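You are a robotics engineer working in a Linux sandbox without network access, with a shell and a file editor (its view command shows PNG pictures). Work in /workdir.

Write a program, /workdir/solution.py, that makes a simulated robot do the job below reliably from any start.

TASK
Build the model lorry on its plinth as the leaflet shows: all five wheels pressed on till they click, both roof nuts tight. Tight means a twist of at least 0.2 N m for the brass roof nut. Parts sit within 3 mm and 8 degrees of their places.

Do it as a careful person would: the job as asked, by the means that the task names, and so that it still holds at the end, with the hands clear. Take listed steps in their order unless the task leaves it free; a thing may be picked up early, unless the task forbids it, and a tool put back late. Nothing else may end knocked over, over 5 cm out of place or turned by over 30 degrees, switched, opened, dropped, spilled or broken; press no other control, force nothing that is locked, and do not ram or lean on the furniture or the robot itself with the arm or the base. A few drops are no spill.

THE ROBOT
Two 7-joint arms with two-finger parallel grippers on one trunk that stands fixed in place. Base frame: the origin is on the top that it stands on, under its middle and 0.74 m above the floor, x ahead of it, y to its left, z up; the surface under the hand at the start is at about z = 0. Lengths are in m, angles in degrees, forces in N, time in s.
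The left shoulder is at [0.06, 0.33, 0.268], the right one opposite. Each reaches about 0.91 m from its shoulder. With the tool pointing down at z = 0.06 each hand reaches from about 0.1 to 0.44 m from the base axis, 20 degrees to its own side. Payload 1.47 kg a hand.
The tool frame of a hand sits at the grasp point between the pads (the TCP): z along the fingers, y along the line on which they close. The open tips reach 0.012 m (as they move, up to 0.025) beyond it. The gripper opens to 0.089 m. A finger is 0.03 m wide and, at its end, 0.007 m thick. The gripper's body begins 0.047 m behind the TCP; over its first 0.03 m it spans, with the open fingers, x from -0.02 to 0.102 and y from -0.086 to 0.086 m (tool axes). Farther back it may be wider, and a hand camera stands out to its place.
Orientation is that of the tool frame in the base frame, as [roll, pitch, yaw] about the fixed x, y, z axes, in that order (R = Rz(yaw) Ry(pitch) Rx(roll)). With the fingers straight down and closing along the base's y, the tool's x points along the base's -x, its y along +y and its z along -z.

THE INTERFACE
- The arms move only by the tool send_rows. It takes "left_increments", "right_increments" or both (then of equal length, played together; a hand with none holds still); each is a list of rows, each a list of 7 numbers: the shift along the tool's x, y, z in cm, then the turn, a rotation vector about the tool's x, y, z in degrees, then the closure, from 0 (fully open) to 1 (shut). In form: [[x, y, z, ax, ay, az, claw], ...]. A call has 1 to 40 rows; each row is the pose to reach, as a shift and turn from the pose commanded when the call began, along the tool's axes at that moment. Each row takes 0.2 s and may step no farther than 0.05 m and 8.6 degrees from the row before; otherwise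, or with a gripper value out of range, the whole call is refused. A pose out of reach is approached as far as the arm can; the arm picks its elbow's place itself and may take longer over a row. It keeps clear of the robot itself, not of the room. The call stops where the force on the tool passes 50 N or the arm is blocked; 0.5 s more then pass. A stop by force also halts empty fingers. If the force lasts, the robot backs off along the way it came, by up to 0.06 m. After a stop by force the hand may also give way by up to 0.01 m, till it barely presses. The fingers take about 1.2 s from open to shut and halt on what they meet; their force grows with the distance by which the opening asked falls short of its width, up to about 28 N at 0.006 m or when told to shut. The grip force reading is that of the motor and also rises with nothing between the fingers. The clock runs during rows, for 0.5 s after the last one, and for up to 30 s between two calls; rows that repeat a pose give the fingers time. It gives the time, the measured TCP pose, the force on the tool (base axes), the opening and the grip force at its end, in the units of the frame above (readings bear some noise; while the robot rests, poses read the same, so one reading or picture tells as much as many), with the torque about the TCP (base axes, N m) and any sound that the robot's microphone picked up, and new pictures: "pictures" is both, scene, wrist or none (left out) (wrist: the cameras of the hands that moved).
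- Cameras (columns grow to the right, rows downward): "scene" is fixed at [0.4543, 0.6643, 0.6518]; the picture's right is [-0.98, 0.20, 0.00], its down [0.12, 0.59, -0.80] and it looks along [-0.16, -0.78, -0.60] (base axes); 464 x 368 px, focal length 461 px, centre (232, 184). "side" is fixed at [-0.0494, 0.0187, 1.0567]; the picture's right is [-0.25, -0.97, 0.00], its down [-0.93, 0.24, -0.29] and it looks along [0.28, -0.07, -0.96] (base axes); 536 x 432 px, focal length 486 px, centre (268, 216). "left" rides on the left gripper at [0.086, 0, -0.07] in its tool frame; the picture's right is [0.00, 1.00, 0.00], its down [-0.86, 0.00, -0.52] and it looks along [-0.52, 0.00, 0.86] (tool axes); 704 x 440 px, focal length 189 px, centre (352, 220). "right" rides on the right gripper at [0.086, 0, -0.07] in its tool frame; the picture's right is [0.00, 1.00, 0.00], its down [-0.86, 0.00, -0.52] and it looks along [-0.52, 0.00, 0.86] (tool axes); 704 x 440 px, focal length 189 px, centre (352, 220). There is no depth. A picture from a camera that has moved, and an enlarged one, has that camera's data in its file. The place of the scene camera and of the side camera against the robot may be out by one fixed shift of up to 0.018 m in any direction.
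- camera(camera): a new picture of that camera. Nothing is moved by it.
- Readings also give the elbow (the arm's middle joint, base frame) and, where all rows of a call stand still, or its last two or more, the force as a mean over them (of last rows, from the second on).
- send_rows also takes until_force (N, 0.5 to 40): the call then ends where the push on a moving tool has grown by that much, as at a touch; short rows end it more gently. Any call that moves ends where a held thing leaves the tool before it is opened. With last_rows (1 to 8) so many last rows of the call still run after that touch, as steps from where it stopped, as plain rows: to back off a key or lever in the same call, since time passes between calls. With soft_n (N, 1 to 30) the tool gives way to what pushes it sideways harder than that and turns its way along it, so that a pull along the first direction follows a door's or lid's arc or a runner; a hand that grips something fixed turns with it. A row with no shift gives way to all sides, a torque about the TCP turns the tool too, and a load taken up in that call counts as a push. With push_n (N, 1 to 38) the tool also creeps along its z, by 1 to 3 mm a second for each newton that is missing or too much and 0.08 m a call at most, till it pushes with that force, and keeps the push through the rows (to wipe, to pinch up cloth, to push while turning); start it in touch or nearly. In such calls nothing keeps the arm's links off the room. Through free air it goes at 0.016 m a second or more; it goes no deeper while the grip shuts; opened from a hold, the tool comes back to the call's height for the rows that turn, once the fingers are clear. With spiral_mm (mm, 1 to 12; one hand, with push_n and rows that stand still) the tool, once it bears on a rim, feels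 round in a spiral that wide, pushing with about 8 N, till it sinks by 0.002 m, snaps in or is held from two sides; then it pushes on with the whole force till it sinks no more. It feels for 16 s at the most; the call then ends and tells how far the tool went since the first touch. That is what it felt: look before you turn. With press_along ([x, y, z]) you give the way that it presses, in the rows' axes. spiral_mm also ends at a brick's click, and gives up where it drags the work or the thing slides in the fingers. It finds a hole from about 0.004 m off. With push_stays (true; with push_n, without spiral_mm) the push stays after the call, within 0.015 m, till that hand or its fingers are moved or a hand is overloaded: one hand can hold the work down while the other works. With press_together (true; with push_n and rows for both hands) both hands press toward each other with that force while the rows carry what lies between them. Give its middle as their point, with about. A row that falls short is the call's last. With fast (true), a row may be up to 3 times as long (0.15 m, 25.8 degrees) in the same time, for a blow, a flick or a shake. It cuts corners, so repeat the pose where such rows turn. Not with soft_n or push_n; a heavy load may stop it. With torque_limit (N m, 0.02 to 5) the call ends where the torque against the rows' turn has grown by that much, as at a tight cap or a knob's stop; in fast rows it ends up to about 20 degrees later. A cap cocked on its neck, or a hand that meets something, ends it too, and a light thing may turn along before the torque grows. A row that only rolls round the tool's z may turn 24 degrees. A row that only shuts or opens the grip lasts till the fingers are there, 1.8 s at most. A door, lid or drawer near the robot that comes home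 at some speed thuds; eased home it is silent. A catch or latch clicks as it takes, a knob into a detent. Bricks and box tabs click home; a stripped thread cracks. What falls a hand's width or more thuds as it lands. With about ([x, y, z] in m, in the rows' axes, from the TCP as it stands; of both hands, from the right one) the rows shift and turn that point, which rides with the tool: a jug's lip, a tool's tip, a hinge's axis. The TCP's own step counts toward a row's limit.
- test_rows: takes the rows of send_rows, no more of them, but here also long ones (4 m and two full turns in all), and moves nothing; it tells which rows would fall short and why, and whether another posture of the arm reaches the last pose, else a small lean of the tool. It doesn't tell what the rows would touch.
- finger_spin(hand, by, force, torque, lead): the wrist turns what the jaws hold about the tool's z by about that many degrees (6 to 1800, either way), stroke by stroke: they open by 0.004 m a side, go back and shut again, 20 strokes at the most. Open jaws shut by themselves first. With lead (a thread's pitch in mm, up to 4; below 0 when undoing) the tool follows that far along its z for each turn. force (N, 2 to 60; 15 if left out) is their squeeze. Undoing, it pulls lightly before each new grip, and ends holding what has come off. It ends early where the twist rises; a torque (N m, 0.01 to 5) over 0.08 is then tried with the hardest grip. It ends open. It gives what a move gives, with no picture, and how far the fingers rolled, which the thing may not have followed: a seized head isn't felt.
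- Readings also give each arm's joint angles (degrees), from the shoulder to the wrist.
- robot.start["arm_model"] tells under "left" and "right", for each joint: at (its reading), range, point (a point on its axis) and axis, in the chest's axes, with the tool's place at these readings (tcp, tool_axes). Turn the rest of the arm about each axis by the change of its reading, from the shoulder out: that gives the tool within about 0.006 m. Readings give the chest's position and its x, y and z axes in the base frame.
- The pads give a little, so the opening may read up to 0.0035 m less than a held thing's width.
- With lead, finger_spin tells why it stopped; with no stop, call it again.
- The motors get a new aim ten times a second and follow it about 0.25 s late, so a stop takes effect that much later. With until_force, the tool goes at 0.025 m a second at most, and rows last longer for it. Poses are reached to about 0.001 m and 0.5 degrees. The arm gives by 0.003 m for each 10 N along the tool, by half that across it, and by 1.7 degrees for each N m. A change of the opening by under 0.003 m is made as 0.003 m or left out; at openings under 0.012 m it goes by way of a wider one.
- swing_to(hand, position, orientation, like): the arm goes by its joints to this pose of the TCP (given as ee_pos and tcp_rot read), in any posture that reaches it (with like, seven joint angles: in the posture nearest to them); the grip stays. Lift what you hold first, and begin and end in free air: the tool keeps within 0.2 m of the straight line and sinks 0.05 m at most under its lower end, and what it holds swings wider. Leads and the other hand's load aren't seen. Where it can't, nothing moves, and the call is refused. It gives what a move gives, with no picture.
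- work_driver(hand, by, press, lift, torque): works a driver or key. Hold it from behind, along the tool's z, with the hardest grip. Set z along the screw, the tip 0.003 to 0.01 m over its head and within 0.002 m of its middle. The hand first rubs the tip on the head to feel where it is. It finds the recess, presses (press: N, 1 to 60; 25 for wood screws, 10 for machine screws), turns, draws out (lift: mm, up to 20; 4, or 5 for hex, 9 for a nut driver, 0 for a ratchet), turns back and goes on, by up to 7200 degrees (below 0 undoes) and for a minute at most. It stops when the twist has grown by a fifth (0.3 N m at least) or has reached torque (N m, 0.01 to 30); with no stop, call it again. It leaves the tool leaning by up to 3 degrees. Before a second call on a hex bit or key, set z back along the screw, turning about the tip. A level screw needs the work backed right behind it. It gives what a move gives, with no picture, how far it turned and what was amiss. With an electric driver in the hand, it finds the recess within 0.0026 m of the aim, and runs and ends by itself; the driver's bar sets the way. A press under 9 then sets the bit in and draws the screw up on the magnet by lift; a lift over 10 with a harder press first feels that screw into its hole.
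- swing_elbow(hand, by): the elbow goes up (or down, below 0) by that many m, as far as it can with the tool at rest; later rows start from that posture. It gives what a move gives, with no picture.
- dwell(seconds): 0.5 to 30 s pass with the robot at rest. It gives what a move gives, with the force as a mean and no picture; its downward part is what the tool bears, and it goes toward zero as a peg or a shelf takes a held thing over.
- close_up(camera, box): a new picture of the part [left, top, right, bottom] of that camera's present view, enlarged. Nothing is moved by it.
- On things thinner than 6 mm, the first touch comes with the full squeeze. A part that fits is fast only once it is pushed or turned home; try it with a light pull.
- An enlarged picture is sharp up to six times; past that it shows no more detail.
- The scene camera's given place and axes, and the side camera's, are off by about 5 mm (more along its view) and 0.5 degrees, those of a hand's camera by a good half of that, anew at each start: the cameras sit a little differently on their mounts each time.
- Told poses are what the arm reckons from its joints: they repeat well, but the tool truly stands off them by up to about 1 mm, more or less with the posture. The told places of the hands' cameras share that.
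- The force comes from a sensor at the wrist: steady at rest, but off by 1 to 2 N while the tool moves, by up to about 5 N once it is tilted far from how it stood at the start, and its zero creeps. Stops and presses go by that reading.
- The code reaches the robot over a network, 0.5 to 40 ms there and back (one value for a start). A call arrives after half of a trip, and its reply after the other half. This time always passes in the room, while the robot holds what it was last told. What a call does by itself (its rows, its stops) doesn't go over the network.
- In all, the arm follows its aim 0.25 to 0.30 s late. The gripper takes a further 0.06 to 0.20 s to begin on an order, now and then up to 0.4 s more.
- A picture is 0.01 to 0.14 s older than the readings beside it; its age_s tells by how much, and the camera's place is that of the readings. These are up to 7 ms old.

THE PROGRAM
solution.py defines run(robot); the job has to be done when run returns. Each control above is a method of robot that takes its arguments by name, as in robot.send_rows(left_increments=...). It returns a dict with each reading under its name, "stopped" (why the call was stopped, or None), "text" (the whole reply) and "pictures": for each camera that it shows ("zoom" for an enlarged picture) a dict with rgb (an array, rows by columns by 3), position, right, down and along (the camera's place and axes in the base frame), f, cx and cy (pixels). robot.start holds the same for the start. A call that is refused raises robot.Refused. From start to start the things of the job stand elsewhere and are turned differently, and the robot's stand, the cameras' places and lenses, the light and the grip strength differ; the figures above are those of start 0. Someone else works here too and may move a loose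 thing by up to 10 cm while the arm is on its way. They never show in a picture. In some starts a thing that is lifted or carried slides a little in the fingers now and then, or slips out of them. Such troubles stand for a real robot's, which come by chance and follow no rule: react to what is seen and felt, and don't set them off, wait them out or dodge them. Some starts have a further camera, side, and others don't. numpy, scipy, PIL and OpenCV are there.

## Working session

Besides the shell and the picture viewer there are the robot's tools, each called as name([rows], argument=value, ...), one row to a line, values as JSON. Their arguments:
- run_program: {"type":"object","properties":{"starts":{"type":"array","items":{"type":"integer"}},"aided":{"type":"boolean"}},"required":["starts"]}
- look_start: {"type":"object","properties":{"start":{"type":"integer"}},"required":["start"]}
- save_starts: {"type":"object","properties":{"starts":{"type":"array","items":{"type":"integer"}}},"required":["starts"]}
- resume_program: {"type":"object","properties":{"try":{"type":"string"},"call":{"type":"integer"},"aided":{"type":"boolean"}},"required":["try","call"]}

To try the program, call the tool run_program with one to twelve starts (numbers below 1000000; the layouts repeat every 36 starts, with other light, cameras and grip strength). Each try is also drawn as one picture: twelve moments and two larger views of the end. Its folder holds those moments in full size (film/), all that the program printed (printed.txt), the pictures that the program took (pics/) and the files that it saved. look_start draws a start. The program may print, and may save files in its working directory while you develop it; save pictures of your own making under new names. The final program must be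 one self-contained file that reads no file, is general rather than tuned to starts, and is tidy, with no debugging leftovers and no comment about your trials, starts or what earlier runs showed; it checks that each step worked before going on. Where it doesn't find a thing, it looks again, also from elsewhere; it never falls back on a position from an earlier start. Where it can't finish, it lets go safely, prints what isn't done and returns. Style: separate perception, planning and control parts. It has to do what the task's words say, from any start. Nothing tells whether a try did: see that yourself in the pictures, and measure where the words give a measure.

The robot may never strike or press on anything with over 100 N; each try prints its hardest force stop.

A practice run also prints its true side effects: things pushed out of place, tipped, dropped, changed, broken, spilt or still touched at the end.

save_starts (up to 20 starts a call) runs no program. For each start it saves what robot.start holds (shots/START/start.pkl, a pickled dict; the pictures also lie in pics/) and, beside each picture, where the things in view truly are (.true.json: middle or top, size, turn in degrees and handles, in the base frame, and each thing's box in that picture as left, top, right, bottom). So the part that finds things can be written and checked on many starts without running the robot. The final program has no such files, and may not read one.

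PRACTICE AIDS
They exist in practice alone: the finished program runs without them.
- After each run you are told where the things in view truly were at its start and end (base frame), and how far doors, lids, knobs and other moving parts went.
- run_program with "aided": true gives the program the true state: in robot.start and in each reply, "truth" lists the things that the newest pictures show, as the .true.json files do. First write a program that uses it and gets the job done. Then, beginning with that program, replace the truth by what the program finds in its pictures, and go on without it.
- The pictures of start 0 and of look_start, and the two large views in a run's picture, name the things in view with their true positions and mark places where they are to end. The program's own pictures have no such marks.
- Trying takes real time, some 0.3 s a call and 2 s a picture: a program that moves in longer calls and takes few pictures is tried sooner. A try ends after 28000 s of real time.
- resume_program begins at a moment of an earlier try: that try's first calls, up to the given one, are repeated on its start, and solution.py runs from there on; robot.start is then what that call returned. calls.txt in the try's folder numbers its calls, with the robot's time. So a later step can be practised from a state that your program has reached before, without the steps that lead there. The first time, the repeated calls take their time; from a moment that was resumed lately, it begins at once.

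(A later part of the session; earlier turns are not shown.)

```bash
cd /workdir && cat src/a_geometry.py src/b2_robot.py
```

```text
"""Builds the model lorry shown on the leaflet with a two-armed robot.

The file is laid out as: geometry, the kit, perception, planning, control and the job itself.
Lengths are in metres and angles in radians, except in the kit's drawings, which are in millimetres.
"""
import heapq
import itertools
from collections import Counter
from contextlib import contextmanager
from dataclasses import dataclass, field, replace
from functools import cached_property, lru_cache

import cv2
import numpy as np
from scipy import ndimage
from scipy.spatial import ConvexHull
from scipy.spatial.transform import Rotation

# ======================================================================================
# Geometry
# ======================================================================================

MM = 1e-3
DEG = np.pi / 180
X, Y, Z = np.eye(3)


def pose(position=(0, 0, 0), rotation=np.eye(3)):
    matrix = np.eye(4)
    matrix[:3, :3] = rotation
    matrix[:3, 3] = position
    return matrix


def turn(axis, angle):
    return Rotation.from_rotvec(np.multiply(axis, angle)).as_matrix()


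def upending(down):
    """The least rotation that makes a direction point down."""
    return Rotation.align_vectors([-Z], [down])[0].as_matrix()


def straighten(matrix):
    """The rotation nearest to a matrix of rounded figures."""
    left, _, right = np.linalg.svd(matrix)
    return left @ right


def from_twist(twist):
    """The pose for a shift and a rotation vector."""
    return pose(twist[:3], Rotation.from_rotvec(twist[3:]).as_matrix())


def to_twist(matrix):
    return np.r_[matrix[:3, 3], Rotation.from_matrix(matrix[:3, :3]).as_rotvec()]


def inverse(matrix):
    return pose(-matrix[:3, :3].T @ matrix[:3, 3], matrix[:3, :3].T)


def carry(matrix, points):
    """Points of a frame, told in the frame in which that one has the given pose."""
    return np.asarray(points, float) @ matrix[:3, :3].T + matrix[:3, 3]


def shifted(matrix, offset):
    return pose(matrix[:3, 3] + offset, matrix[:3, :3])


def raised(matrix, level):
    """A pose lifted to a level, unless it is higher."""
    return shifted(matrix, max(level - matrix[2, 3], 0) * Z)


def unit(vectors):
    return vectors / np.maximum(np.linalg.norm(vectors, axis=-1, keepdims=True), 1e-12)


def cuboid(middle, half_size):
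    return np.add(middle, np.multiply(list(itertools.product((-1, 1), repeat=3)), half_size))


def gap(first, second):
    """Distance and angle between two poses."""
    twist = to_twist(inverse(first) @ second)
    return np.linalg.norm(twist[:3]), np.linalg.norm(twist[3:])


def heading(matrix):
    return np.arctan2(matrix[1, 0], matrix[0, 0])


def slid(matrix, toward):
    """A pose slid and turned on the level, and no more, to be like another."""
    return pose(np.r_[toward[:2, 3], matrix[2, 3]], turn(Z, heading(toward @ inverse(matrix))) @ matrix[:3, :3])


def wrap(angle):
    return (angle + np.pi) % (2 * np.pi) - np.pi


def hand_down(yaw, lean=0.0):
    """Tool axes with the fingers down and the camera toward yaw; lean swings the fingers away from it."""
    return turn(Z, yaw) @ np.diag([1.0, -1.0, -1.0]) @ turn(Y, -lean)


def _box_distance(excess):
    return (np.linalg.norm(np.maximum(excess, 0), axis=1) + np.minimum(excess.max(1), 0)).min(initial=np.inf)


class Shape:
    """A rigid thing as the edges that a camera sees on it and the solids that hide them.

    It is drawn in millimetres from boxes and rods along the axes of its own frame.
    """

    def __init__(self, spacing=1.5):
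        self.spacing = spacing * MM
        self.points = np.zeros((0, 3))
        self.tangents = np.zeros((0, 3))
        self.boxes = []
        self.rods = []

    def _edge(self, points, tangents):
        self.points = np.vstack([self.points, points])
        self.tangents = np.vstack([self.tangents, np.broadcast_to(tangents, points.shape)])

    def _fractions(self, length):
        count = max(2, int(length / self.spacing))
        return (np.arange(count)[:, None] + 0.5) / count

    def line(self, start, end, trim=0.0):
        start, end = np.multiply(start, MM), np.multiply(end, MM)
        along = unit(end - start)
        start, end = start + trim * MM * along, end - trim * MM * along
        self._edge(start + self._fractions(np.linalg.norm(end - start)) * (end - start), along)

    def ring(self, centre, radius, axis=2):
        count = max(10, int(2 * np.pi * radius * MM / self.spacing))
        angle = (np.arange(count)[:, None] + 0.5) * 2 * np.pi / count
        u, v = np.eye(3)[(axis + 1) % 3], np.eye(3)[(axis + 2) % 3]
        self._edge((centre + radius * (np.cos(angle) * u + np.sin(angle) * v)) * MM,
                   np.cos(angle) * v - np.sin(angle) * u)

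    def solid(self, xs, ys, zs):
        self.boxes.append(np.sort([xs, ys, zs]).T * MM)

    def box(self, xs, ys, zs, bevel=0.0, trim=1.0):
        self.solid(xs, ys, zs)
        spans = np.sort([xs, ys, zs]).astype(float)
        for axis, i, j in itertools.product(range(3), (0, 1), (0, 1)):
            u, v = (axis + 1) % 3, (axis + 2) % 3
            if np.ptp(spans[axis]) < 2 * trim + 1:
                continue
            for cut_u, cut_v in {(bevel, 0.0), (0.0, bevel)}:
                ends = np.zeros((2, 3))
                ends[:, axis] = spans[axis]
                ends[:, u] = spans[u, i] + cut_u * (1 - 2 * i)
                ends[:, v] = spans[v, j] + cut_v * (1 - 2 * j)
                self.line(*ends, trim)

    def rod(self, centre, radius, span, axis=2, rims=(True, True)):
        """A cylinder about the line through centre along an axis, between two coordinates on it."""
        self.rods.append((np.multiply(centre, MM), radius * MM, np.sort(span) * MM, axis))
        for level, drawn in zip(span, rims):
            if drawn:
                self.ring(np.where(np.arange(3) == axis, level, centre), radius, axis)

    @cached_property
    def hulls(self):
        """The corners of each solid, a rod taken as a prism."""
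        hulls = [np.array(list(itertools.product(*box.T))) for box in self.boxes]
        angle = (np.arange(16)[:, None] + 0.5) * np.pi / 8
        for centre, radius, span, axis in self.rods:
            u, v, along = np.roll(np.eye(3), -axis - 1, 0)
            rim = centre * (1 - along) + radius * (np.cos(angle) * u + np.sin(angle) * v) / np.cos(np.pi / 16)
            hulls.append(np.vstack([rim + level * along for level in span]))
        return hulls

    @cached_property
    def corners(self):
        return np.vstack(self.hulls or [self.points])

    @cached_property
    def middle(self):
        return (self.corners.min(0) + self.corners.max(0)) / 2

    @cached_property
    def radius(self):
        return np.linalg.norm(self.corners - self.middle, axis=1).max()

    @cached_property
    def balance(self):
        """About where its weight bears."""
        volumes = [ConvexHull(hull).volume for hull in self.hulls]
        return np.average([hull.mean(0) for hull in self.hulls], 0, volumes)

    @cached_property
    def footings(self):
        """The directions, in its own frame, that point down while it lies steady on a table."""
        found = []
        normals = np.unique(ConvexHull(self.corners).equations[:, :3].round(6), axis=0)
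        for down in sorted(normals, key=lambda normal: (normal[2] > -0.999, -np.abs(normal).max())):
            flat = (self.corners - self.balance) @ upending(down).T
            sole = flat[flat[:, 2] < flat[:, 2].min() + 0.01 * MM, :2]
            if ConvexHull(sole, qhull_options="QJ").equations[:, 2].max() < 0.15 * flat[:, 2].min():
                found.append(down)
        return found

    @cached_property
    def surface(self):
        """Points spread over the solids' surfaces."""
        def steps(low, high):
            return np.linspace(low, high, int((high - low) / (3.5 * MM)) + 2)

        points = []
        for low, high in self.boxes:
            lattice = np.array(list(itertools.product(*map(steps, low, high))))
            points.append(lattice[((lattice == low) | (lattice == high)).any(1)])
        for centre, radius, span, axis in self.rods:
            u, v, along = np.roll(np.eye(3), -axis - 1, 0)
            angle = np.linspace(0, 2 * np.pi, 8 + int(radius / (0.7 * MM)), endpoint=False)[:, None]
            rim = np.cos(angle) * u + np.sin(angle) * v
            rings = [(radius, level) for level in steps(*span)] + list(itertools.product(steps(0, radius)[:-1], span))
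            points += [centre * (1 - along) + size * rim + level * along for size, level in rings]
        return np.vstack(points)

    def distance(self, points):
        """How near the points come to the solids; below zero, how deep they go in."""
        nearest = np.inf
        for low, high in self.boxes:
            nearest = min(nearest, _box_distance(np.maximum(low - points, points - high)))
        for centre, radius, span, axis in self.rods:
            radial = np.linalg.norm(np.delete(points - centre, axis, 1), axis=1) - radius
            axial = np.maximum(span[0] - points[:, axis], points[:, axis] - span[1])
            nearest = min(nearest, _box_distance(np.c_[radial, axial]))
        return nearest

    def outline(self, eye):
        """All edge points and their tangents for an eye, the rods' flanks included."""
        points, tangents = [self.points], [self.tangents]
        for centre, radius, span, axis in self.rods:
            along = np.eye(3)[axis]
            toward = (eye - centre) * (1 - along)
            distance = np.linalg.norm(toward)
            if distance < 1.5 * radius:
                continue
            toward, cos = toward / distance, radius / distance
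            spine = centre * (1 - along) + (span[0] + self._fractions(np.ptp(span)) * np.ptp(span)) * along
            for side in (-1, 1):
                points.append(spine + radius * (cos * toward + side * np.sqrt(1 - cos**2) * np.cross(along, toward)))
                tangents.append(np.broadcast_to(along, spine.shape))
        return np.vstack(points), np.vstack(tangents)

    def hides(self, points, eye, skin=0.15 * MM):
        """Which points the solids, pared by a skin, hide from the eye."""
        rays = eye - points
        rays = np.where(np.abs(rays) < 1e-9, 1e-9, rays)
        hidden = np.zeros(len(points), bool)
        if self.boxes:
            low, high = np.transpose(self.boxes, (1, 2, 0))[..., None] - points.T[:, None]
            a, b = (low + skin) / rays.T[:, None], (high - skin) / rays.T[:, None]
            enter, leave = np.minimum(a, b).max(0), np.maximum(a, b).min(0)
            hidden = ((leave > np.maximum(enter, 0)) & (enter < 1)).any(0)
        for centre, radius, span, axis in self.rods:
            across = [(axis + 1) % 3, (axis + 2) % 3]
            start, ray = (points - centre)[:, across], rays[:, across]
            square = (ray**2).sum(1)
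            middle = -(start * ray).sum(1) / square
            spread = middle**2 - ((start**2).sum(1) - (radius - skin) ** 2) / square
            half = np.sqrt(np.maximum(spread, 0))
            a = (span[0] + skin - points[:, axis]) / rays[:, axis]
            b = (span[1] - skin - points[:, axis]) / rays[:, axis]
            enter = np.maximum(middle - half, np.minimum(a, b))
            leave = np.minimum(middle + half, np.maximum(a, b))
            hidden |= (leave > np.maximum(enter, 0)) & (enter < 1)
        return hidden


class Group(Shape):
    """Several shapes that stand at given poses, taken as one."""

    def __init__(self, members):
        super().__init__()
        self.members = members

    @cached_property
    def hulls(self):
        return [carry(where, hull) for shape, where in self.members for hull in shape.hulls]

    def outline(self, eye):
        drawn = [(shape.outline(carry(inverse(where), eye)), where) for shape, where in self.members]
        return (np.vstack([carry(where, points) for (points, _), where in drawn]),
                np.vstack([tangents @ where[:3, :3].T for (_, tangents), where in drawn]))

    def hides(self, points, eye, skin=0.15 * MM):
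        return np.any([shape.hides(carry(inverse(where), points), carry(inverse(where), eye), skin)
                       for shape, where in self.members], 0)


# ======================================================================================
# The robot's build
# ======================================================================================

FULL_OPENING = 88.7 * MM
PAD = 15 * MM
PAD_LENGTH = 38 * MM
FEET = np.array([(0, 0, 0), (0.06, 0.33, 0), (0.06, -0.33, 0)])
CAMERA = pose((0.086, 0, -0.07), turn(Y, -31.15 * DEG) @ turn(Z, 90 * DEG))

# The corners that come lowest where the hand leans: those of the camera and of the back of the gripper.
HAND_CORNERS = MM * np.array([(108, 0, -62), (108, 0, -100), (-55, 0, -78)])

# Balls (x, y, z, radius) that cover the hand, in its own frame, and the pole between the arms.
HAND_BALLS = MM * np.array([
    (0, 0, 0, 30), (0, -38, -25, 22), (0, 38, -25, 22), (0, -58, -65, 22), (0, 58, -65, 22), (4, -22, -80, 38),
    (4, 22, -80, 38), (-35, 0, -100, 28), (0, 0, -125, 50), (0, 0, -180, 45), (0, 0, -240, 48), (88, 0, -80, 27)])
POLE_BALLS = MM * np.array([(0, 0, 0, 55), (0, 0, 55, 35), (-55, 0, 100, 45), (5, 0, 100, 45)]
                           + [(-0.235 * rise, 0, 100 + rise, 35) for rise in range(50, 900, 50)])


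def tip_reach(opening):
    """How far the fingertips stand beyond the TCP: they swing on links."""
    return np.sqrt(0.055**2 - (opening / 2 - 0.0089) ** 2) - 0.030


@lru_cache(maxsize=None)
def draw_hand(opening, with_camera=False):
    half, tip = opening / 2 / MM, tip_reach(opening) / MM
    shape = Shape()
    for side in (-1, 1):
        shape.solid((-15, 15), (side * half, side * (half + 7)), (tip - 38, tip))
        shape.solid((-8, 8), (side * half, side * (half + 14)), (tip - 40, tip - 8))
        shape.solid((-13.5, 13.5), (side * half, side * (half + 19)), (tip - 52, tip - 38))
        shape.solid((-9, 9), (0, side * (54 + 0.72 * half)), (-90, tip - 62))
        shape.solid((-9, 9), (side * half, side * (half + 40)), (tip - 66, tip - 46))
    shape.solid((-22, 30), (-52, 52), (-150, -47))
    shape.solid((-55, 38), (-38, 38), (-200, -78))
    if with_camera:
        shape.solid((68, 108), (-17, 17), (-100, -62))
    return shape


def draw_finger_edges(opening):
    """The edges of the fingers that the hand's own camera sees sharply."""
    half, tip = opening / 2 / MM, tip_reach(opening) / MM
    shape = Shape(0.5)
    for side in (-1, 1):
        shape.line((-10, side * half, tip - 1), (10, side * half, tip - 1))
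        shape.line((-14.5, side * half, tip - 5), (-14.5, side * half, tip - 28))
        shape.line((16.15, side * (half + 6.83), tip - 2.5), (16.15, side * (half + 6.83), tip - 11))
        shape.line((16.15, side * (half + 3), tip - 2.45), (16.15, side * (half + 6), tip - 2.45))
        shape.line((7.95, side * (half + 13.92), tip - 12), (7.95, side * (half + 13.92), tip - 22))
    return shape
```

```bash
cd /workdir && cat src/c1_edges.py src/c2_search.py
```

```text
# ======================================================================================
# Perception
# ======================================================================================

EDGE_BIAS = 0.25 * MM

# The table top as a camera usually shows it: the logarithms of green over red and over blue, and of green.
TABLE_TINT = np.array([0.21, 0.17])
TABLE_LIGHT = 4.7
HUES = {"teal": 50 * DEG, "purple": 160 * DEG, "red": -134 * DEG, "yellow": -70 * DEG}


class View:
    """A picture with the pose of its camera (x right, y down, z along), the hand in it and what blocks it."""

    def __init__(self, rgb, camera, focal, centre, hand):
        self.rgb = rgb
        self.camera = camera
        self.focal = focal
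        self.centre = np.asarray(centre, float)
        self.hand = hand
        self.blockers = []
        self.size = np.array(rgb.shape[1::-1])
        self.tone = np.log(rgb.astype(np.float32) + 25)

    def project(self, points):
        local = carry(inverse(self.camera), points)
        depth = np.maximum(local[..., 2:], 1e-3)
        return self.centre + self.focal * local[..., :2] / depth

    def inside(self, pixels, border=0):
        return ((pixels >= border) & (pixels <= self.size - 1 - border)).all(-1)

    def rays(self, pixels):
        flat = (np.asarray(pixels, float) - self.centre) / self.focal
        return np.concatenate([flat, np.ones(flat.shape[:-1] + (1,))], -1) @ self.camera[:3, :3].T

    def on_level(self, pixels, height):
        rays = self.rays(pixels)
        return self.camera[:3, 3] + rays * (height - self.camera[2, 3]) / np.minimum(rays[..., 2:], -1e-6)

    def pixel_size(self, point):
        return carry(inverse(self.camera), point)[2] / self.focal

    @cached_property
    def fingers(self):
        """Which pixels the hand itself may take up."""
        return self.covered([self.hand], 3 * MM)

    @cached_property
    def against_table(self):
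        """How each pixel differs from the green table top in hue, in richness and in light."""
        tone = np.log(cv2.GaussianBlur(self.rgb.astype(np.float32), (0, 0), 1.0) + 4)
        light = tone[..., 1]
        tint = light[..., None] - tone[..., ::2]
        samples, levels = tint[::3, ::3].reshape(-1, 2), light[::3, ::3].ravel()
        greenish = (samples.sum(1) > 0.24) & (levels > 3.4) & ~self.fingers[::3, ::3].ravel()
        green, level = TABLE_TINT, TABLE_LIGHT
        for width in (0.1, 0.07, 0.05, 0.04, 0.04):
            weights = np.r_[greenish * np.exp(-0.5 * ((samples - green) ** 2).sum(1) / width**2), 20]
            green = np.average(np.vstack([samples, TABLE_TINT]), 0, weights)
            level = np.average(np.r_[levels, TABLE_LIGHT], 0, weights)
        tint = tint - green
        return tint @ unit(TABLE_TINT[::-1] * [1, -1]), tint @ unit(TABLE_TINT), light - level

    @cached_property
    def bare(self):
        """Which pixels show the bare table top."""
        hue, richness, light = self.against_table
        stray = np.hypot(hue / 0.075, richness / np.where(richness > 0, 0.16, 0.11))
        return ndimage.binary_opening((stray < 1) & (light > -1.2) & (light < 0.55), np.ones((3, 3)))

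    @cached_property
    def filled(self):
        """Which pixels show anything but the table top, small holes in things included."""
        return ndimage.binary_fill_holes(~self.bare)

    @cached_property
    def _colours(self):
        hue, richness, light = self.against_table
        richness = richness + np.linalg.norm(TABLE_TINT)
        angle, strength = np.arctan2(hue, richness), np.hypot(hue, richness)
        masks = {name: (strength > 0.15) & (np.abs(wrap(angle - middle)) < 33 * DEG) for name, middle in HUES.items()}
        masks["dark"] = (strength < 0.17 - 0.3 * np.minimum(light + 0.7, 0)) & (light < 0.3)
        masks["pale"] = (strength < 0.3) & (richness < 0.2) & (light > 0.1)
        return masks

    def showing(self, kind):
        """Which pixels show one of a kind's colours."""
        return np.any([self._colours[name] for name in kind.colours.split()], 0)

    @cached_property
    def open_table(self):
        """The wide, even stretches of bare table top: no look-alike with an edge round it counts."""
        hue, _, light = self.against_table
        even = (np.abs(hue) < 0.05) & (ndimage.gaussian_gradient_magnitude(light, 0.8) < 0.035)
        labels, _ = ndimage.label(ndimage.binary_opening(self.bare & even, np.ones((3, 3))))
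        return ndimage.binary_dilation((labels > 0) & (np.bincount(labels.ravel())[labels] > 2500)) & self.bare

    def silhouette(self, shape, where, shrink=1):
        """The pixels that a shape covers, in a picture made smaller by a whole factor."""
        canvas = np.zeros((self.size[::-1] + shrink - 1) // shrink, np.uint8)
        pixels = np.clip(self.project(carry(where, shape.corners)) / shrink, -4000, 4000)
        for hull in np.split(np.rint(pixels * 16).astype(np.int32), np.cumsum([len(h) for h in shape.hulls])[:-1]):
            cv2.fillConvexPoly(canvas, cv2.convexHull(hull), 1, shift=4)
        return canvas.astype(bool)

    def covered(self, drawn, margin):
        """The pixels that some shapes cover or come near to."""
        mask = np.zeros(self.size[::-1], np.uint8)
        for shape, where in drawn:
            width = 1 + 2 * int(np.ceil(margin / max(self.pixel_size(where[:3, 3]), 0.15 * MM)))
            mask |= cv2.dilate(self.silhouette(shape, where).astype(np.uint8), np.ones((width, width), np.uint8))
        return mask > 0

    def core(self, shape, where, margin):
        """The pixels well within a shape's silhouette."""
        width = 1 + 2 * int(np.ceil(margin / max(self.pixel_size(where[:3, 3]), 0.15 * MM)))
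        return cv2.erode(self.silhouette(shape, where).astype(np.uint8), np.ones((width, width), np.uint8)) > 0

    def missing(self, shape, where):
        """The share of a shape's silhouette in which the bare table top shows instead."""
        core = self.core(shape, where, 1.5 * MM)
        return np.count_nonzero(core & ~self.filled & ~self.fingers) / max(np.count_nonzero(core), 1)

    def blocked(self, points):
        hidden = np.zeros(len(points), bool)
        for shape, where, skin in self.blockers:
            back = inverse(where)
            hidden |= shape.hides(carry(back, points), carry(back, self.camera[:3, 3]), skin)
        return hidden

    def likeness(self, kind, where):
        """The share of a thing's visible surface that shows its colours; a half if none of it is visible."""
        points = kind.shape.surface[::1 + len(kind.shape.surface) // 700]
        points = carry(where, points[~kind.shape.hides(points, carry(inverse(where), self.camera[:3, 3]))])
        pixels = self.project(points[~self.blocked(points)])
        columns, rows = np.rint(pixels[self.inside(pixels)]).astype(int).T
        return (np.count_nonzero(self.showing(kind)[rows, columns]) + 3) / (len(rows) + 6)

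    def edges(self, shape, where):
        """The visible edge points of a shape (own frame), their pixels and their normals in the picture."""
        eye = carry(inverse(where), self.camera[:3, 3])
        points, tangents = shape.outline(eye)
        steep = np.abs((unit(eye - points) * tangents).sum(1)) > 0.97
        keep = self.inside(self.project(carry(where, points)), 3) & ~steep
        points, tangents = points[keep], tangents[keep]
        keep = ~shape.hides(points, eye) & ~self.blocked(carry(where, points))
        points, tangents = points[keep], tangents[keep]
        pixels = self.project(carry(where, points))
        along = unit(self.project(carry(where, points + 0.1 * MM * tangents)) - pixels)
        return points, pixels, along[:, ::-1] * [1, -1]

    def contrast(self, pixels, normals, reach):
        """The steps in colour met along each normal within reach pixels: offsets and strengths (0 to 1)."""
        offsets = np.arange(-reach - 4, reach + 5)
        along = normals[:, ::-1] * [-1, 1]
        profile = 0
        for slide in (-1.5, 0, 1.5):
            spots = (pixels + slide * along)[:, None] + offsets[:, None] * normals[:, None]
            profile = profile + cv2.remap(self.tone, spots.astype(np.float32), None, cv2.INTER_LINEAR,
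                                          borderMode=cv2.BORDER_REPLICATE) / 3
        slope = np.linalg.norm(ndimage.gaussian_filter1d(profile, 0.9, axis=1, order=1), axis=2)[:, 3:-3]
        before, middle, after = slope[:, :-2], slope[:, 1:-1], slope[:, 2:]
        peak = (middle >= before) & (middle > after)
        nudge = 0.5 * (before - after) / np.minimum(before - 2 * middle + after, -1e-9)
        return offsets[4:-4] + np.where(peak, nudge, 0), np.where(peak, middle**2 / (middle**2 + 0.04**2), 0)


@dataclass
class Fit:
    """A fitted pose, the share of the shape's edges that the picture bears out, and how many edge points it shows."""
    pose: np.ndarray
    support: float
    count: int = 1


def fit_edges(view, shape, guess, spread, reach, axes=np.eye(3), start=None):
    """Fit a shape's pose to the edges in a view.

    spread tells how far the pose may be off the guess, as shifts along the axes and turns about them;
    reach is how far edges are sought from the start, which is the guess unless another is given.
    """
    whiten = np.kron(np.eye(2), axes.T @ guess[:3, :3]) / np.maximum(spread, 1e-6)[:, None]
    prior = whiten.T @ whiten
    where = guess if start is None else start
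    for narrowing in (1.0, 0.4, 0.0):
        points, pixels, normals = view.edges(shape, where)
        if len(points) < 12:
            return Fit(guess, 0.0)
        width = np.clip(narrowing * reach / view.pixel_size(carry(where, points.mean(0))), 2.5, 80)
        offsets, strengths = view.contrast(pixels, normals, int(width) + 1)
        moved = [view.project(carry(where @ from_twist(step), points)) for step in 1e-5 * np.eye(6)]
        slopes = ((np.array(moved) - pixels) * normals).sum(2).T / 1e-5
        so_far, step, index = to_twist(inverse(guess) @ where), np.zeros(6), np.arange(len(slopes))
        for sigma in np.maximum(width * np.geomspace(0.6, 0.25, 8), 0.8):
            votes = strengths * np.exp(-0.5 * ((offsets - (slopes @ step)[:, None]) / sigma) ** 2)
            best = votes.argmax(1)
            pull = slopes.T * votes[index, best] / (2 * sigma) ** 2
            step = np.linalg.solve(pull @ slopes + prior, pull @ offsets[index, best] - prior @ so_far)
        where = where @ from_twist(step)
    return Fit(where, float(votes.max(1).mean()), len(points))


def track(view, shape, guess, spread, axes=np.eye(3), reach=3 * MM, enough=0.7):
    """The best fit near a guess; unless the first one is good enough, others are begun where the guess is in doubt."""
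    best = fit_edges(view, shape, guess, spread, reach, axes)
    doubts = spread * np.repeat([1, shape.radius], 3) / reach
    for count, index, sign in itertools.product((1, 2), np.argsort(-doubts), (-1, 1)):
        if best.support < enough and doubts[index] > 0.8 * count:
            twist = np.eye(6)[index] * sign * count * 1.3 * spread / doubts
            start = guess @ from_twist(np.kron(np.eye(2), guess[:3, :3].T @ axes) @ twist)
            best = max(best, fit_edges(view, shape, guess, spread, reach, axes, start), key=lambda fit: fit.support)
    again = fit_edges(view, shape, guess, spread, MM, axes, best.pose)
    return again if again.support > 0.9 * best.support else best


def follow(view, shape, guess, spread):
    """The fit right at a guess, unless one farther off is borne out clearly better; few edges prove little."""
    near = fit_edges(view, shape, guess, spread, 1.2 * MM)
    if near.support > 0.66:
        return near
    far = track(view, shape, guess, spread, enough=0.62)
    return far if far.support > near.support + 0.02 + min(30 / far.count, 0.2) else near


def settle_depth(view, shape, guess, fitted, spread):
    """Slide a fitted pose along the line of sight, where one picture tells little, to agree with the guess."""
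    middle = carry(fitted, shape.middle)
    sight = middle - view.camera[:3, 3]
    doubt = np.linalg.norm(sight) * EDGE_BIAS / shape.radius
    along, off = unit(sight) / spread[:3], (middle - carry(guess, shape.middle)) / spread[:3]
    return shifted(fitted, -unit(sight) * (along @ off) / (along @ along + doubt**-2))


def find_mount(view, tool, opening):
    """How the camera truly sits on the hand, from where it sees the fingers."""
    spread = np.array([4 * MM, 4 * MM, 4 * MM, 0.2 * DEG, 0.2 * DEG, 0.2 * DEG])
    view.blockers = []
    fit = track(view, draw_finger_edges(opening), tool, spread, tool[:3, :3], 3.5 * MM, enough=0.9)
    return Fit(inverse(fit.pose) @ view.camera, fit.support)


ON_TABLE = np.array([5 * MM, 5 * MM, 0.5 * MM, 0.1 * DEG, 0.1 * DEG, 8 * DEG])
ON_THINGS = np.array([4 * MM, 4 * MM, 2 * MM, 10 * DEG, 10 * DEG, 10 * DEG])


def find_patches(view, solid):
    """The whole patches that some pixels of a view make up, less thin cords."""
    scale = view.pixel_size(view.on_level(view.size / 2, 0))
    brush = cv2.getStructuringElement(cv2.MORPH_ELLIPSE, (1 + 2 * int(np.clip(3.2 * MM / scale, 2, 12)),) * 2)
    holes, _ = ndimage.label(~solid)
    solid = solid | (np.bincount(holes.ravel()) * scale**2 < (9 * MM) ** 2)[holes]
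    labels, count = ndimage.label(cv2.morphologyEx(solid.astype(np.uint8), cv2.MORPH_OPEN, brush))
    cut = np.r_[labels[0], labels[-1], labels[:, 0], labels[:, -1]]
    patches = [ndimage.binary_fill_holes(labels == label) for label in range(1, count + 1) if label not in cut]
    return [patch for patch in patches if patch.sum() * view.pixel_size(view.on_level(centroid(patch), 0)) ** 2 > (11 * MM) ** 2]


def centroid(mask):
    moments = cv2.moments(mask.astype(np.uint8))
    return np.array([moments["m10"], moments["m01"]]) / max(moments["m00"], 1)


def overlap(first, second):
    return np.count_nonzero(first & second) / max(np.count_nonzero(first | second), 1)


class Ground:
    """The table with some things on it, as the heights on which a part that an eye sees may have come to lie."""

    CELL = 4 * MM

    def __init__(self, points, eye):
        self.eye = eye
        self.corner = points[:, :2].min(0, initial=1) - 3 * self.CELL
        cells = np.rint((points[:, :2] - self.corner) / self.CELL).astype(int)
        heights = np.zeros(cells.max(0, initial=0) + 4)
        np.maximum.at(heights, tuple(cells.T), points[:, 2])
        self.heights = ndimage.grey_erosion(ndimage.grey_closing(heights, 2), 3)

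    def lodge(self, shape, where):
        """A pose slid along the line of sight, up from the table, till nothing of the shape is in the ground."""
        points = carry(where, shape.surface[::1 + len(shape.surface) // 150])
        sight = self.eye - carry(where, shape.middle)
        slides = (np.arange(70)[:, None] * 1.5 * MM - carry(where, shape.corners)[:, 2].min()) * sight / sight[2]
        x, y, z = np.moveaxis(points + slides[:, None], -1, 0)
        under = ndimage.map_coordinates(self.heights, (np.array([x, y]) - self.corner[:, None, None]) / self.CELL, order=0)
        return shifted(where, slides[(z > under - MM).all(1).argmax()])


def match_outline(view, patch, hidden, shape, rest, yaws, ground=None, shrink=3):
    """The places and turns at which a shape, resting in a given way, covers a patch best, each with how well."""
    small, seen = patch[::shrink, ::shrink], ~hidden[::shrink, ::shrink]
    middle, aim = carry(rest, shape.middle), centroid(patch)
    poses, scores = [], []
    for yaw in np.linspace(0, 2 * np.pi, yaws, endpoint=False):
        where = pose(view.on_level(aim, middle[2]), turn(Z, yaw)) @ pose(-middle) @ rest
        where = ground.lodge(shape, where) if ground else where
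        drawn, level = view.silhouette(shape, where, shrink) & seen, carry(where, shape.middle)[2]
        if not (ground or 0.3 < drawn.sum() / max(small.sum(), 1) < 3):
            return []
        poses.append(shifted(where, (1.4 if ground else 1) * np.subtract(*view.on_level([aim, centroid(drawn) * shrink], level))))
        scores.append(overlap(view.silhouette(shape, poses[-1], shrink) & seen, small))
    scores = np.array(scores)
    peaks = (scores >= ndimage.maximum_filter1d(scores, max(yaws // 8, 3), mode="wrap")) & (scores > 0.55)
    return [Fit(poses[index], scores[index]) for index in np.argsort(-scores) if peaks[index]][:4]


def recognise(view, patch, hidden, shape, rests):
    """The pose on the table at which a shape explains a patch best, scored by its edges and by its silhouette."""
    def judge(guess, enough):
        fit = track(view, shape, guess, ON_TABLE, reach=max(4 * MM, 0.06 * shape.radius), enough=enough)
        fit.pose = slid(guess, fit.pose)
        drawn = view.silhouette(shape, fit.pose)
        shown = drawn.any() and np.mean(hidden[drawn]) < 0.25
        return Fit(fit.pose, shown * fit.support * overlap(drawn & ~hidden, patch) ** 2)

    yaws = int(np.clip(shape.radius / MM, 24, 90))
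    fits = [judge(guess.pose, 0) for rest in rests for guess in match_outline(view, patch, hidden, shape, rest, yaws)]
    fits += [judge(fit.pose, 0.7) for fit in fits if fit.support > 0.25 and shape.radius > 0.06]
    return max(fits, key=lambda fit: fit.support, default=Fit(np.eye(4), 0.0))


def recognise_askew(view, patch, hidden, kind, ground):
    """The same for a part in any attitude, lying on or against other things."""
    def judge(guess, enough):
        fit = track(view, kind.shape, ground.lodge(kind.shape, guess), ON_THINGS, reach=4 * MM, enough=enough)
        where = ground.lodge(kind.shape, fit.pose)
        cover = overlap(view.silhouette(kind.shape, where) & ~hidden, patch)
        sound = view.missing(kind.shape, where) < 0.06 and view.likeness(kind, where) > 0.3
        return Fit(where, sound * fit.support * min(fit.count / 80, 1) * min(cover / 0.8, 1))

    def best(fits, count):
        return sorted(fits, key=lambda fit: -fit.support)[:count]

    guesses = [guess for rest in kind.attitudes for guess in match_outline(view, patch, hidden, kind.shape, rest, 20, ground)]
    fits = best([judge(guess.pose, 0) for guess in best(guesses, 40)], 4)
    return best([Fit(np.eye(4), 0.0), *fits, *(judge(fit.pose, 0.75) for fit in fits if fit.support > 0.25)], 1)[0]
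```

```bash
cd /workdir && cat src/c4_bench.py src/f1_scout.py
```

```text
# How far a pose may be off what is known of it: shifts and turns.
LOOSE = np.array([4 * MM, 4 * MM, 0.6 * MM, 0.4 * DEG, 0.4 * DEG, 5 * DEG])
SEATED = np.array([1.5 * MM, 1.5 * MM, 2.5 * MM, 2 * DEG, 2 * DEG, 3 * DEG])
ASKEW = np.array([2 * MM, 2 * MM, 2.5 * MM, 8 * DEG, 8 * DEG, 8 * DEG])
PINNED = np.array([0.5 * MM, 0.5 * MM, 0.3 * MM, 0.2 * DEG, 0.2 * DEG, 0.8 * DEG])
GRIPPED = np.array([0.6 * MM, 0.3 * MM, 0.7 * MM, 0.4 * DEG, 0.5 * DEG, 0.4 * DEG])
SLIPPED = np.array([3 * MM, 0.4 * MM, 6 * MM, 1 * DEG, 12 * DEG, 1 * DEG])


class Bench:
    """All that is known of the kit and of the room."""

    def __init__(self):
        self.things = [Thing(kind) for kind in KIT]
        self.room = Room()
        self.chassis = self.all(CHASSIS)[0]
        for slot in SLOTS:
            self.things.append(Thing(slot.kind))
            self.things[-1].put(slot.pose(), self.bearer(slot))

    def all(self, kind):
        return [thing for thing in self.things if thing.kind is kind]

    @property
    def lost(self):
        return [thing for thing in self.things if thing.mounting is None]

    @property
    def fallen(self):
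        """The lost parts that may lie any way up."""
        return [thing for thing in self.lost if thing.last_seen is not None and thing.kind not in BASES]

    @property
    def placed(self):
        return [thing for thing in self.things if thing.root.mounting is not None]

    @property
    def standing(self):
        return [thing for thing in self.placed if thing.bearer is None]

    def bearer(self, place):
        return self.all(place.bearer)[0] if place.bearer else None

    def where(self, place, out=0.0):
        return self.bearer(place).pose @ place.pose(out) if place.bearer else place.pose(out)

    def goal(self, place, part, out=0.0):
        """A part's pose so far out of a place, turned as little as can be from how it is now."""
        return part.kind.nearest(self.where(place, out), part.pose)

    def misfit(self, place, part):
        """How far a part is out along the way into a place, how far off that way, and how far turned."""
        goal = self.goal(place, part)
        way = unit(self.where(place, 1.0)[:3, 3] - goal[:3, 3])
        shift = part.pose[:3, 3] - goal[:3, 3]
        tilt = np.arccos(np.clip(goal[:3, 2] @ part.pose[:3, 2], -1, 1))
        return shift @ way, np.linalg.norm(np.cross(shift, way)), tilt if part.kind.turns > 2 else gap(goal, part.pose)[1]

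    def occupant(self, place):
        """The part that sits in a place, or that waits there to be made fast."""
        for part in self.bearer(place).load:
            if part.kind is place.kind and part in self.placed:
                out, aside, turned = self.misfit(place, part)
                if -4 * MM < out < (2.8 + 2 * place.short) * MM and aside < 2.8 * MM and turned < (7 + 2.5 * place.short) * DEG:
                    return part
        return None

    @staticmethod
    @contextmanager
    def supposing(mountings):
        """Take some things to have other mountings for a while; with None, a thing is taken to be away."""
        kept = {thing: thing.mounting for thing in mountings}
        for thing in kept:
            thing.mounting = mountings[thing]
        yield
        for thing in kept:
            thing.mounting = kept[thing]

    def level(self):
        for thing in self.standing:
            thing.pose = thing.kind.levelled(thing.pose)

    def drawn(self, without=()):
        return [(thing.kind.shape, thing.pose) for thing in self.placed if thing not in without]

    def surface(self, near, without=(), within=0.16):
        """Points all over the things round a point."""
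        points = np.vstack([np.zeros((0, 3))] + [carry(where, shape.surface) for shape, where in self.drawn(without)
                                                 if np.linalg.norm(where[:3, 3] - near) < within + 2 * shape.radius])
        return points[np.linalg.norm(points - near, axis=1) < within]

    def _stage(self, view, thing):
        """Tell a view what may hide a thing and its load from it."""
        view.blockers = [(*view.hand, -1.5 * MM)] + [
            (shape, where, 0.5 * MM) for shape, where in self.drawn(thing.family)
            if np.linalg.norm(where[:3, 3] - thing.pose[:3, 3]) < 0.06 + shape.radius + thing.kind.shape.radius]

    def _accept(self, view, thing, fit, needed):
        """Take over a fitted pose if edges, silhouette and colour all bear it out."""
        missing, likeness = view.missing(thing.whole, fit.pose), view.likeness(thing.kind, fit.pose)
        trace("measure", thing, fit, missing, likeness)
        mirrored = 0.3 if thing.kind is CHASSIS and fit.support > 0.5 else 0.02
        if fit.support < needed or missing > 0.002 / thing.whole.radius + mirrored or likeness < 0.15 and not thing.load:
            return False
        thing.pose = fit.pose
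        return True

    def measure(self, view, thing, spread, needed=0.33):
        """Bring a thing's pose up to date from a view. Tells whether it was found near where it was taken to be."""
        self._stage(view, thing)
        shape, guess = thing.whole, thing.pose if thing.bearer else thing.kind.levelled(thing.pose)
        fit = follow(view, shape, guess, spread)
        fit.pose = settle_depth(view, shape, guess, fit.pose, spread)
        return self._accept(view, thing, fit, needed)

    def shows(self, view, thing):
        """Whether a view shows enough of a thing, if that is where it is taken to be, to tell."""
        self._stage(view, thing)
        return len(view.edges(thing.whole, thing.pose)[0]) > 50

    def measure_fitted(self, view, part):
        """Find a fitted part within the play of its pins."""
        part.mounting = part.anchor
        self.measure(view, part, PINNED)

    def measure_held(self, view, part):
        """Find a part in the hand: as it was gripped, unless the view clearly shows that it has slid."""
        self._stage(view, part)
        shape, axes, gripped = part.whole, part.bearer.pose[:3, :3], part.bearer.pose @ part.anchor
        ways = [axes[:, 2], *([unit(Z - axes[2, 1] * axes[:, 1])] if axes[2, 2] > -0.9 else [])]
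        starts = [shifted(gripped, slide * MM * way) for way in ways for slide in (-8, -4, 4, 8)]
        fit, *rivals = (fit_edges(view, shape, start, GRIPPED, 1.2 * MM, axes) for start in (gripped, *starts))
        if max(each.support for each in (fit, *rivals)) < 0.36:
            rivals.append(track(view, shape, gripped, SLIPPED, axes))
        best = max(rivals, key=lambda rival: rival.support)
        if best.support < fit.support + 0.05:
            return self._accept(view, part, fit, 0.3)
        if found := self._accept(view, part, best, 0.35):
            part.anchor = part.mounting
        return found

    def forget_moved(self, view):
        """Give up the poses of things where a wide view shows the bare table instead. Tells which."""
        moved = []
        for thing in self.standing:
            core = view.core(thing.whole, thing.pose, 5 * MM)
            if np.count_nonzero(core & view.open_table) > max(0.015 * np.count_nonzero(core), 12):
                trace("forgot", thing.kind.name)
                thing.mark()
                thing.lose()
                moved.append(thing)
        return moved

    def _foreign(self, view):
        """The patches of a view that neither the table nor known things account for, each with what may hide more of it."""
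        hidden = view.covered(self.drawn() + [view.hand], 3 * MM)
        return [(patch, hidden) for patch in find_patches(view, ~view.bare & ~hidden)]

    def _tinged(self, view, kind):
        """The same for patches of a kind's colours, also before things of other colours, that border on what is known."""
        alike = [thing for thing in self.placed if set(thing.kind.colours.split()) & set(kind.colours.split())]
        hidden = view.covered([(thing.kind.shape, thing.pose) for thing in alike] + [view.hand], 2 * MM)
        known = ndimage.binary_dilation(view.open_table | view.covered(self.drawn(), 0), iterations=4)
        return [(patch, hidden) for patch in find_patches(view, view.showing(kind) & ~hidden) if (patch & known).any()]

    def _framed(self, view, patches, largest):
        """For those patches of a wide view that are not too large or too far off, points that frame them."""
        for patch, _ in patches:
            pixels = np.argwhere(patch)[:, ::-1]
            middle, size = (pixels.min(0) + pixels.max(0)) / 2, np.ptp(pixels, axis=0)
            spot = view.on_level(middle, 0.01)
            if size.max() * view.pixel_size(spot) < largest and unit(spot - view.camera[:3, 3])[2] < -0.55:
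                yield view.camera[:3, 3] + view.rays(middle + np.outer([-1, 1], 0.62 * size + 5))

    def strangers(self, view):
        """Frames round what may be things not yet known."""
        return list(self._framed(view, self._foreign(view), 0.45))

    def signs(self, view, kind):
        """Frames round what may be a fallen part of a kind."""
        return list(self._framed(view, self._tinged(view, kind) + self._foreign(view), 2.8 * kind.shape.radius))

    def explains(self, view, point):
        """Whether a known thing covers the pixel of a point."""
        column, row = np.rint(view.project(point)).astype(int)
        return view.covered(self.drawn(), 2 * MM)[row, column]

    def identify(self, view):
        """Give a pose to each lost thing that a close view clearly shows. One lost since the start is upright."""
        view.blockers = [(*view.hand, -1.5 * MM)]
        for patch, hidden in self._foreign(view):
            fits = {}
            for kind, thing in {thing.kind: thing for thing in self.lost}.items():
                if view.showing(kind)[patch].mean() > 0.15:
                    rests = kind.rests if thing in self.fallen else kind.rests[:1]
                    fits[thing] = recognise(view, patch, hidden, thing.whole, rests)
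            trace("identify", fits)
            *_, second, first = sorted([0.3, 0, *(fit.support for fit in fits.values())])
            if first > 0.3 and (first > 0.55 or second <= max(0.3, 0.6 * first)):
                best = max(fits, key=lambda thing: fits[thing].support)
                best.put(fits[best].pose)

    def rummage(self, view, part):
        """Give a pose to a fallen part if a close view shows it, on or against whatever it may be."""
        view.blockers = [(*view.hand, -1.5 * MM)] + [(shape, where, 2 * MM) for shape, where in self.drawn()]
        ground = Ground(self.surface(view.on_level(view.size / 2, 0.02), within=0.25), view.camera[:3, 3])
        for patch, hidden in self._tinged(view, part.kind) + self._foreign(view):
            area = patch.sum() * view.pixel_size(view.on_level(centroid(patch), 0.02)) ** 2
            if 0.2 < area / part.kind.shape.radius**2 < 4.5 and view.showing(part.kind)[patch].mean() > 0.25:
                fit = recognise_askew(view, patch, hidden, part.kind, ground)
                trace("identify", {part: fit})
                if fit.support > 0.45:
                    return part.put(fit.pose)

    def map_room(self, view):
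        self.room.carve(view, view.open_table | view.covered(self.drawn(), 5 * MM) & ~view.covered([view.hand], 0))
        for thing in self.standing:
            self.room.clear(thing.corners, 0.025)


def trace(*details):
    pass


# ======================================================================================
# The job
# ======================================================================================

def frame(thing, margin=8 * MM):
    """Points that a picture has to take in to show a thing."""
    corners = carry(thing.pose, thing.kind.shape.corners)
    return np.vstack([corners + offset for offset in cuboid((0, 0, 0), margin)])


class Scout:
    """Finds the things, at the start and whenever one is not where it was."""

    FIRST_LOOKS = ((0.3, 0.08), (0.3, -0.33))
    MORE_LOOKS = ((0.5, -0.15), (0.25, -0.55), (0.5, -0.5), (0.16, -0.05), (0.5, 0.2), *FIRST_LOOKS)

    def __init__(self, bench, reach, pilot):
        self.bench = bench
        self.reach = reach
        self.pilot = pilot
        self.vantages = []

    def survey(self):
        """Map the room from above, and go on looking until the whole kit is found."""
        for spot in self.FIRST_LOOKS:
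            for stand in list(itertools.islice(self.reach.lookouts(np.r_[spot, 0]), 3)):
                self.look_from(stand)
        self.bench.room.settle()
        self.search()
        self.look_behind(self.bench.standing)

    def search(self, needed=()):
        """Look for what is newly lost, and anew for kinds that are needed: where it was last seen, then all over."""
        sought = [thing for thing in self.bench.lost if not thing.searches or thing.kind in needed]
        last_seen = [thing.last_seen[:2, 3] for thing in sought if thing.last_seen is not None]
        earlier = max((thing.searches for thing in sought), default=0)
        aside = turn(Z, 2.4 * earlier) @ X * (0.07 if earlier else 0)
        for spot in (*last_seen, *self.MORE_LOOKS) if sought else ():
            for stand in list(itertools.islice(self.reach.lookouts(np.r_[spot, 0] + aside), 3)):
                if any(thing.mounting is None for thing in sought):
                    self.look_from(stand)
                    self.bench.room.settle()
        for thing in sought:
            thing.searches += 1
        self.look_behind([thing for thing in sought if thing in self.bench.standing])

    def look_behind(self, things):
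        """Look from above things that stand near something tall, then from beyond that: it may leave the hand room."""
        for thing, distances in itertools.product(things, ([0], [0.26, 0.2, 0.14])):
            crest = self.bench.room.crest(thing.middle, thing.kind.shape.radius + 0.075)
            if crest is not None:
                outward = unit((crest - thing.middle) * [1, 1, 0])
                spots = [thing.middle * [1, 1, 0] + distance * outward for distance in distances]
                if all(np.linalg.norm(spots[0] - other) > 0.08 for other in self.vantages):
                    self.vantages.append(spots[0])
                    any(map(self.look_from, itertools.islice(self.reach.vantages(spots, outward), 3)))
                    self.bench.room.settle()

    def look_from(self, stand):
        """Scan the table from a stand. Tells whether the hand got there."""
        try:
            self.pilot.travel(stand)
        except Setback:
            return False
        self.scan(stand.arm)
        return True

    def scan(self, arm):
        if not arm.calibrated and not arm.held:
            arm.calibrate()
        view = arm.look()
        self.bench.forget_moved(view)
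        closer = []
        for points in self.bench.strangers(view):
            done = any(each.focal > 3 * view.focal and each.inside(each.project(points)).all() for each in closer)
            if self.bench.lost and not done and not self.bench.explains(view, points.mean(0)):
                closer.append(arm.look_at(points))
                self.bench.identify(closer[-1])
        for thing in self.bench.lost:
            self.try_haunts(arm, view, thing)
        for part in self.bench.fallen:
            for points in self.bench.signs(view, part.kind):
                if part.mounting is None:
                    self.bench.rummage(arm.look_at(np.vstack([points, points.mean(0) + 2 * (points - points.mean(0))])), part)
        self.bench.map_room(view)

    def try_haunts(self, arm, view, thing):
        """See whether a lost thing is in or on another one after all, where it makes no patch of its own."""
        for mounting, bearer in thing.haunts:
            if bearer is None or bearer in self.bench.placed:
                thing.put(mounting, bearer)
                vacant = all(np.linalg.norm(other.middle - thing.middle) > 5 * MM for other in self.bench.all(thing.kind)
                             if other in self.bench.placed and other is not thing)
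                if vacant and view.inside(view.project(thing.middle), 60):
                    if self.bench.measure(arm.look_at(frame(thing)), thing, ASKEW if bearer else LOOSE, needed=0.48):
                        return
                thing.put(None)

    def glance(self, arm):
        """Make sure, before the hand goes down, that nothing round it has been moved."""
        if moved := self.bench.forget_moved(arm.look()):
            raise Upset(f"the {moved[0].kind.name} has been moved")

    def inspect(self, arm, part, spread):
        """Take a close look at a part that has to be there, and at what it rests on."""
        view = arm.look_at(frame(part, (25 if part.bearer else 8) * MM))
        if part.bearer:
            self.bench.measure(view, part.root, LOOSE)
        flat = not part.bearer and part.kind.levelled(part.pose) is not part.pose
        self.check(view, part, LOOSE if flat else spread)

    def check(self, view, thing, spread):
        """Measure a thing that has to be there."""
        if not self.bench.measure(view, thing, spread):
            thing.mark()
            thing.lose()
            raise Setback(f"the {thing.kind.name} is not where it was")
```

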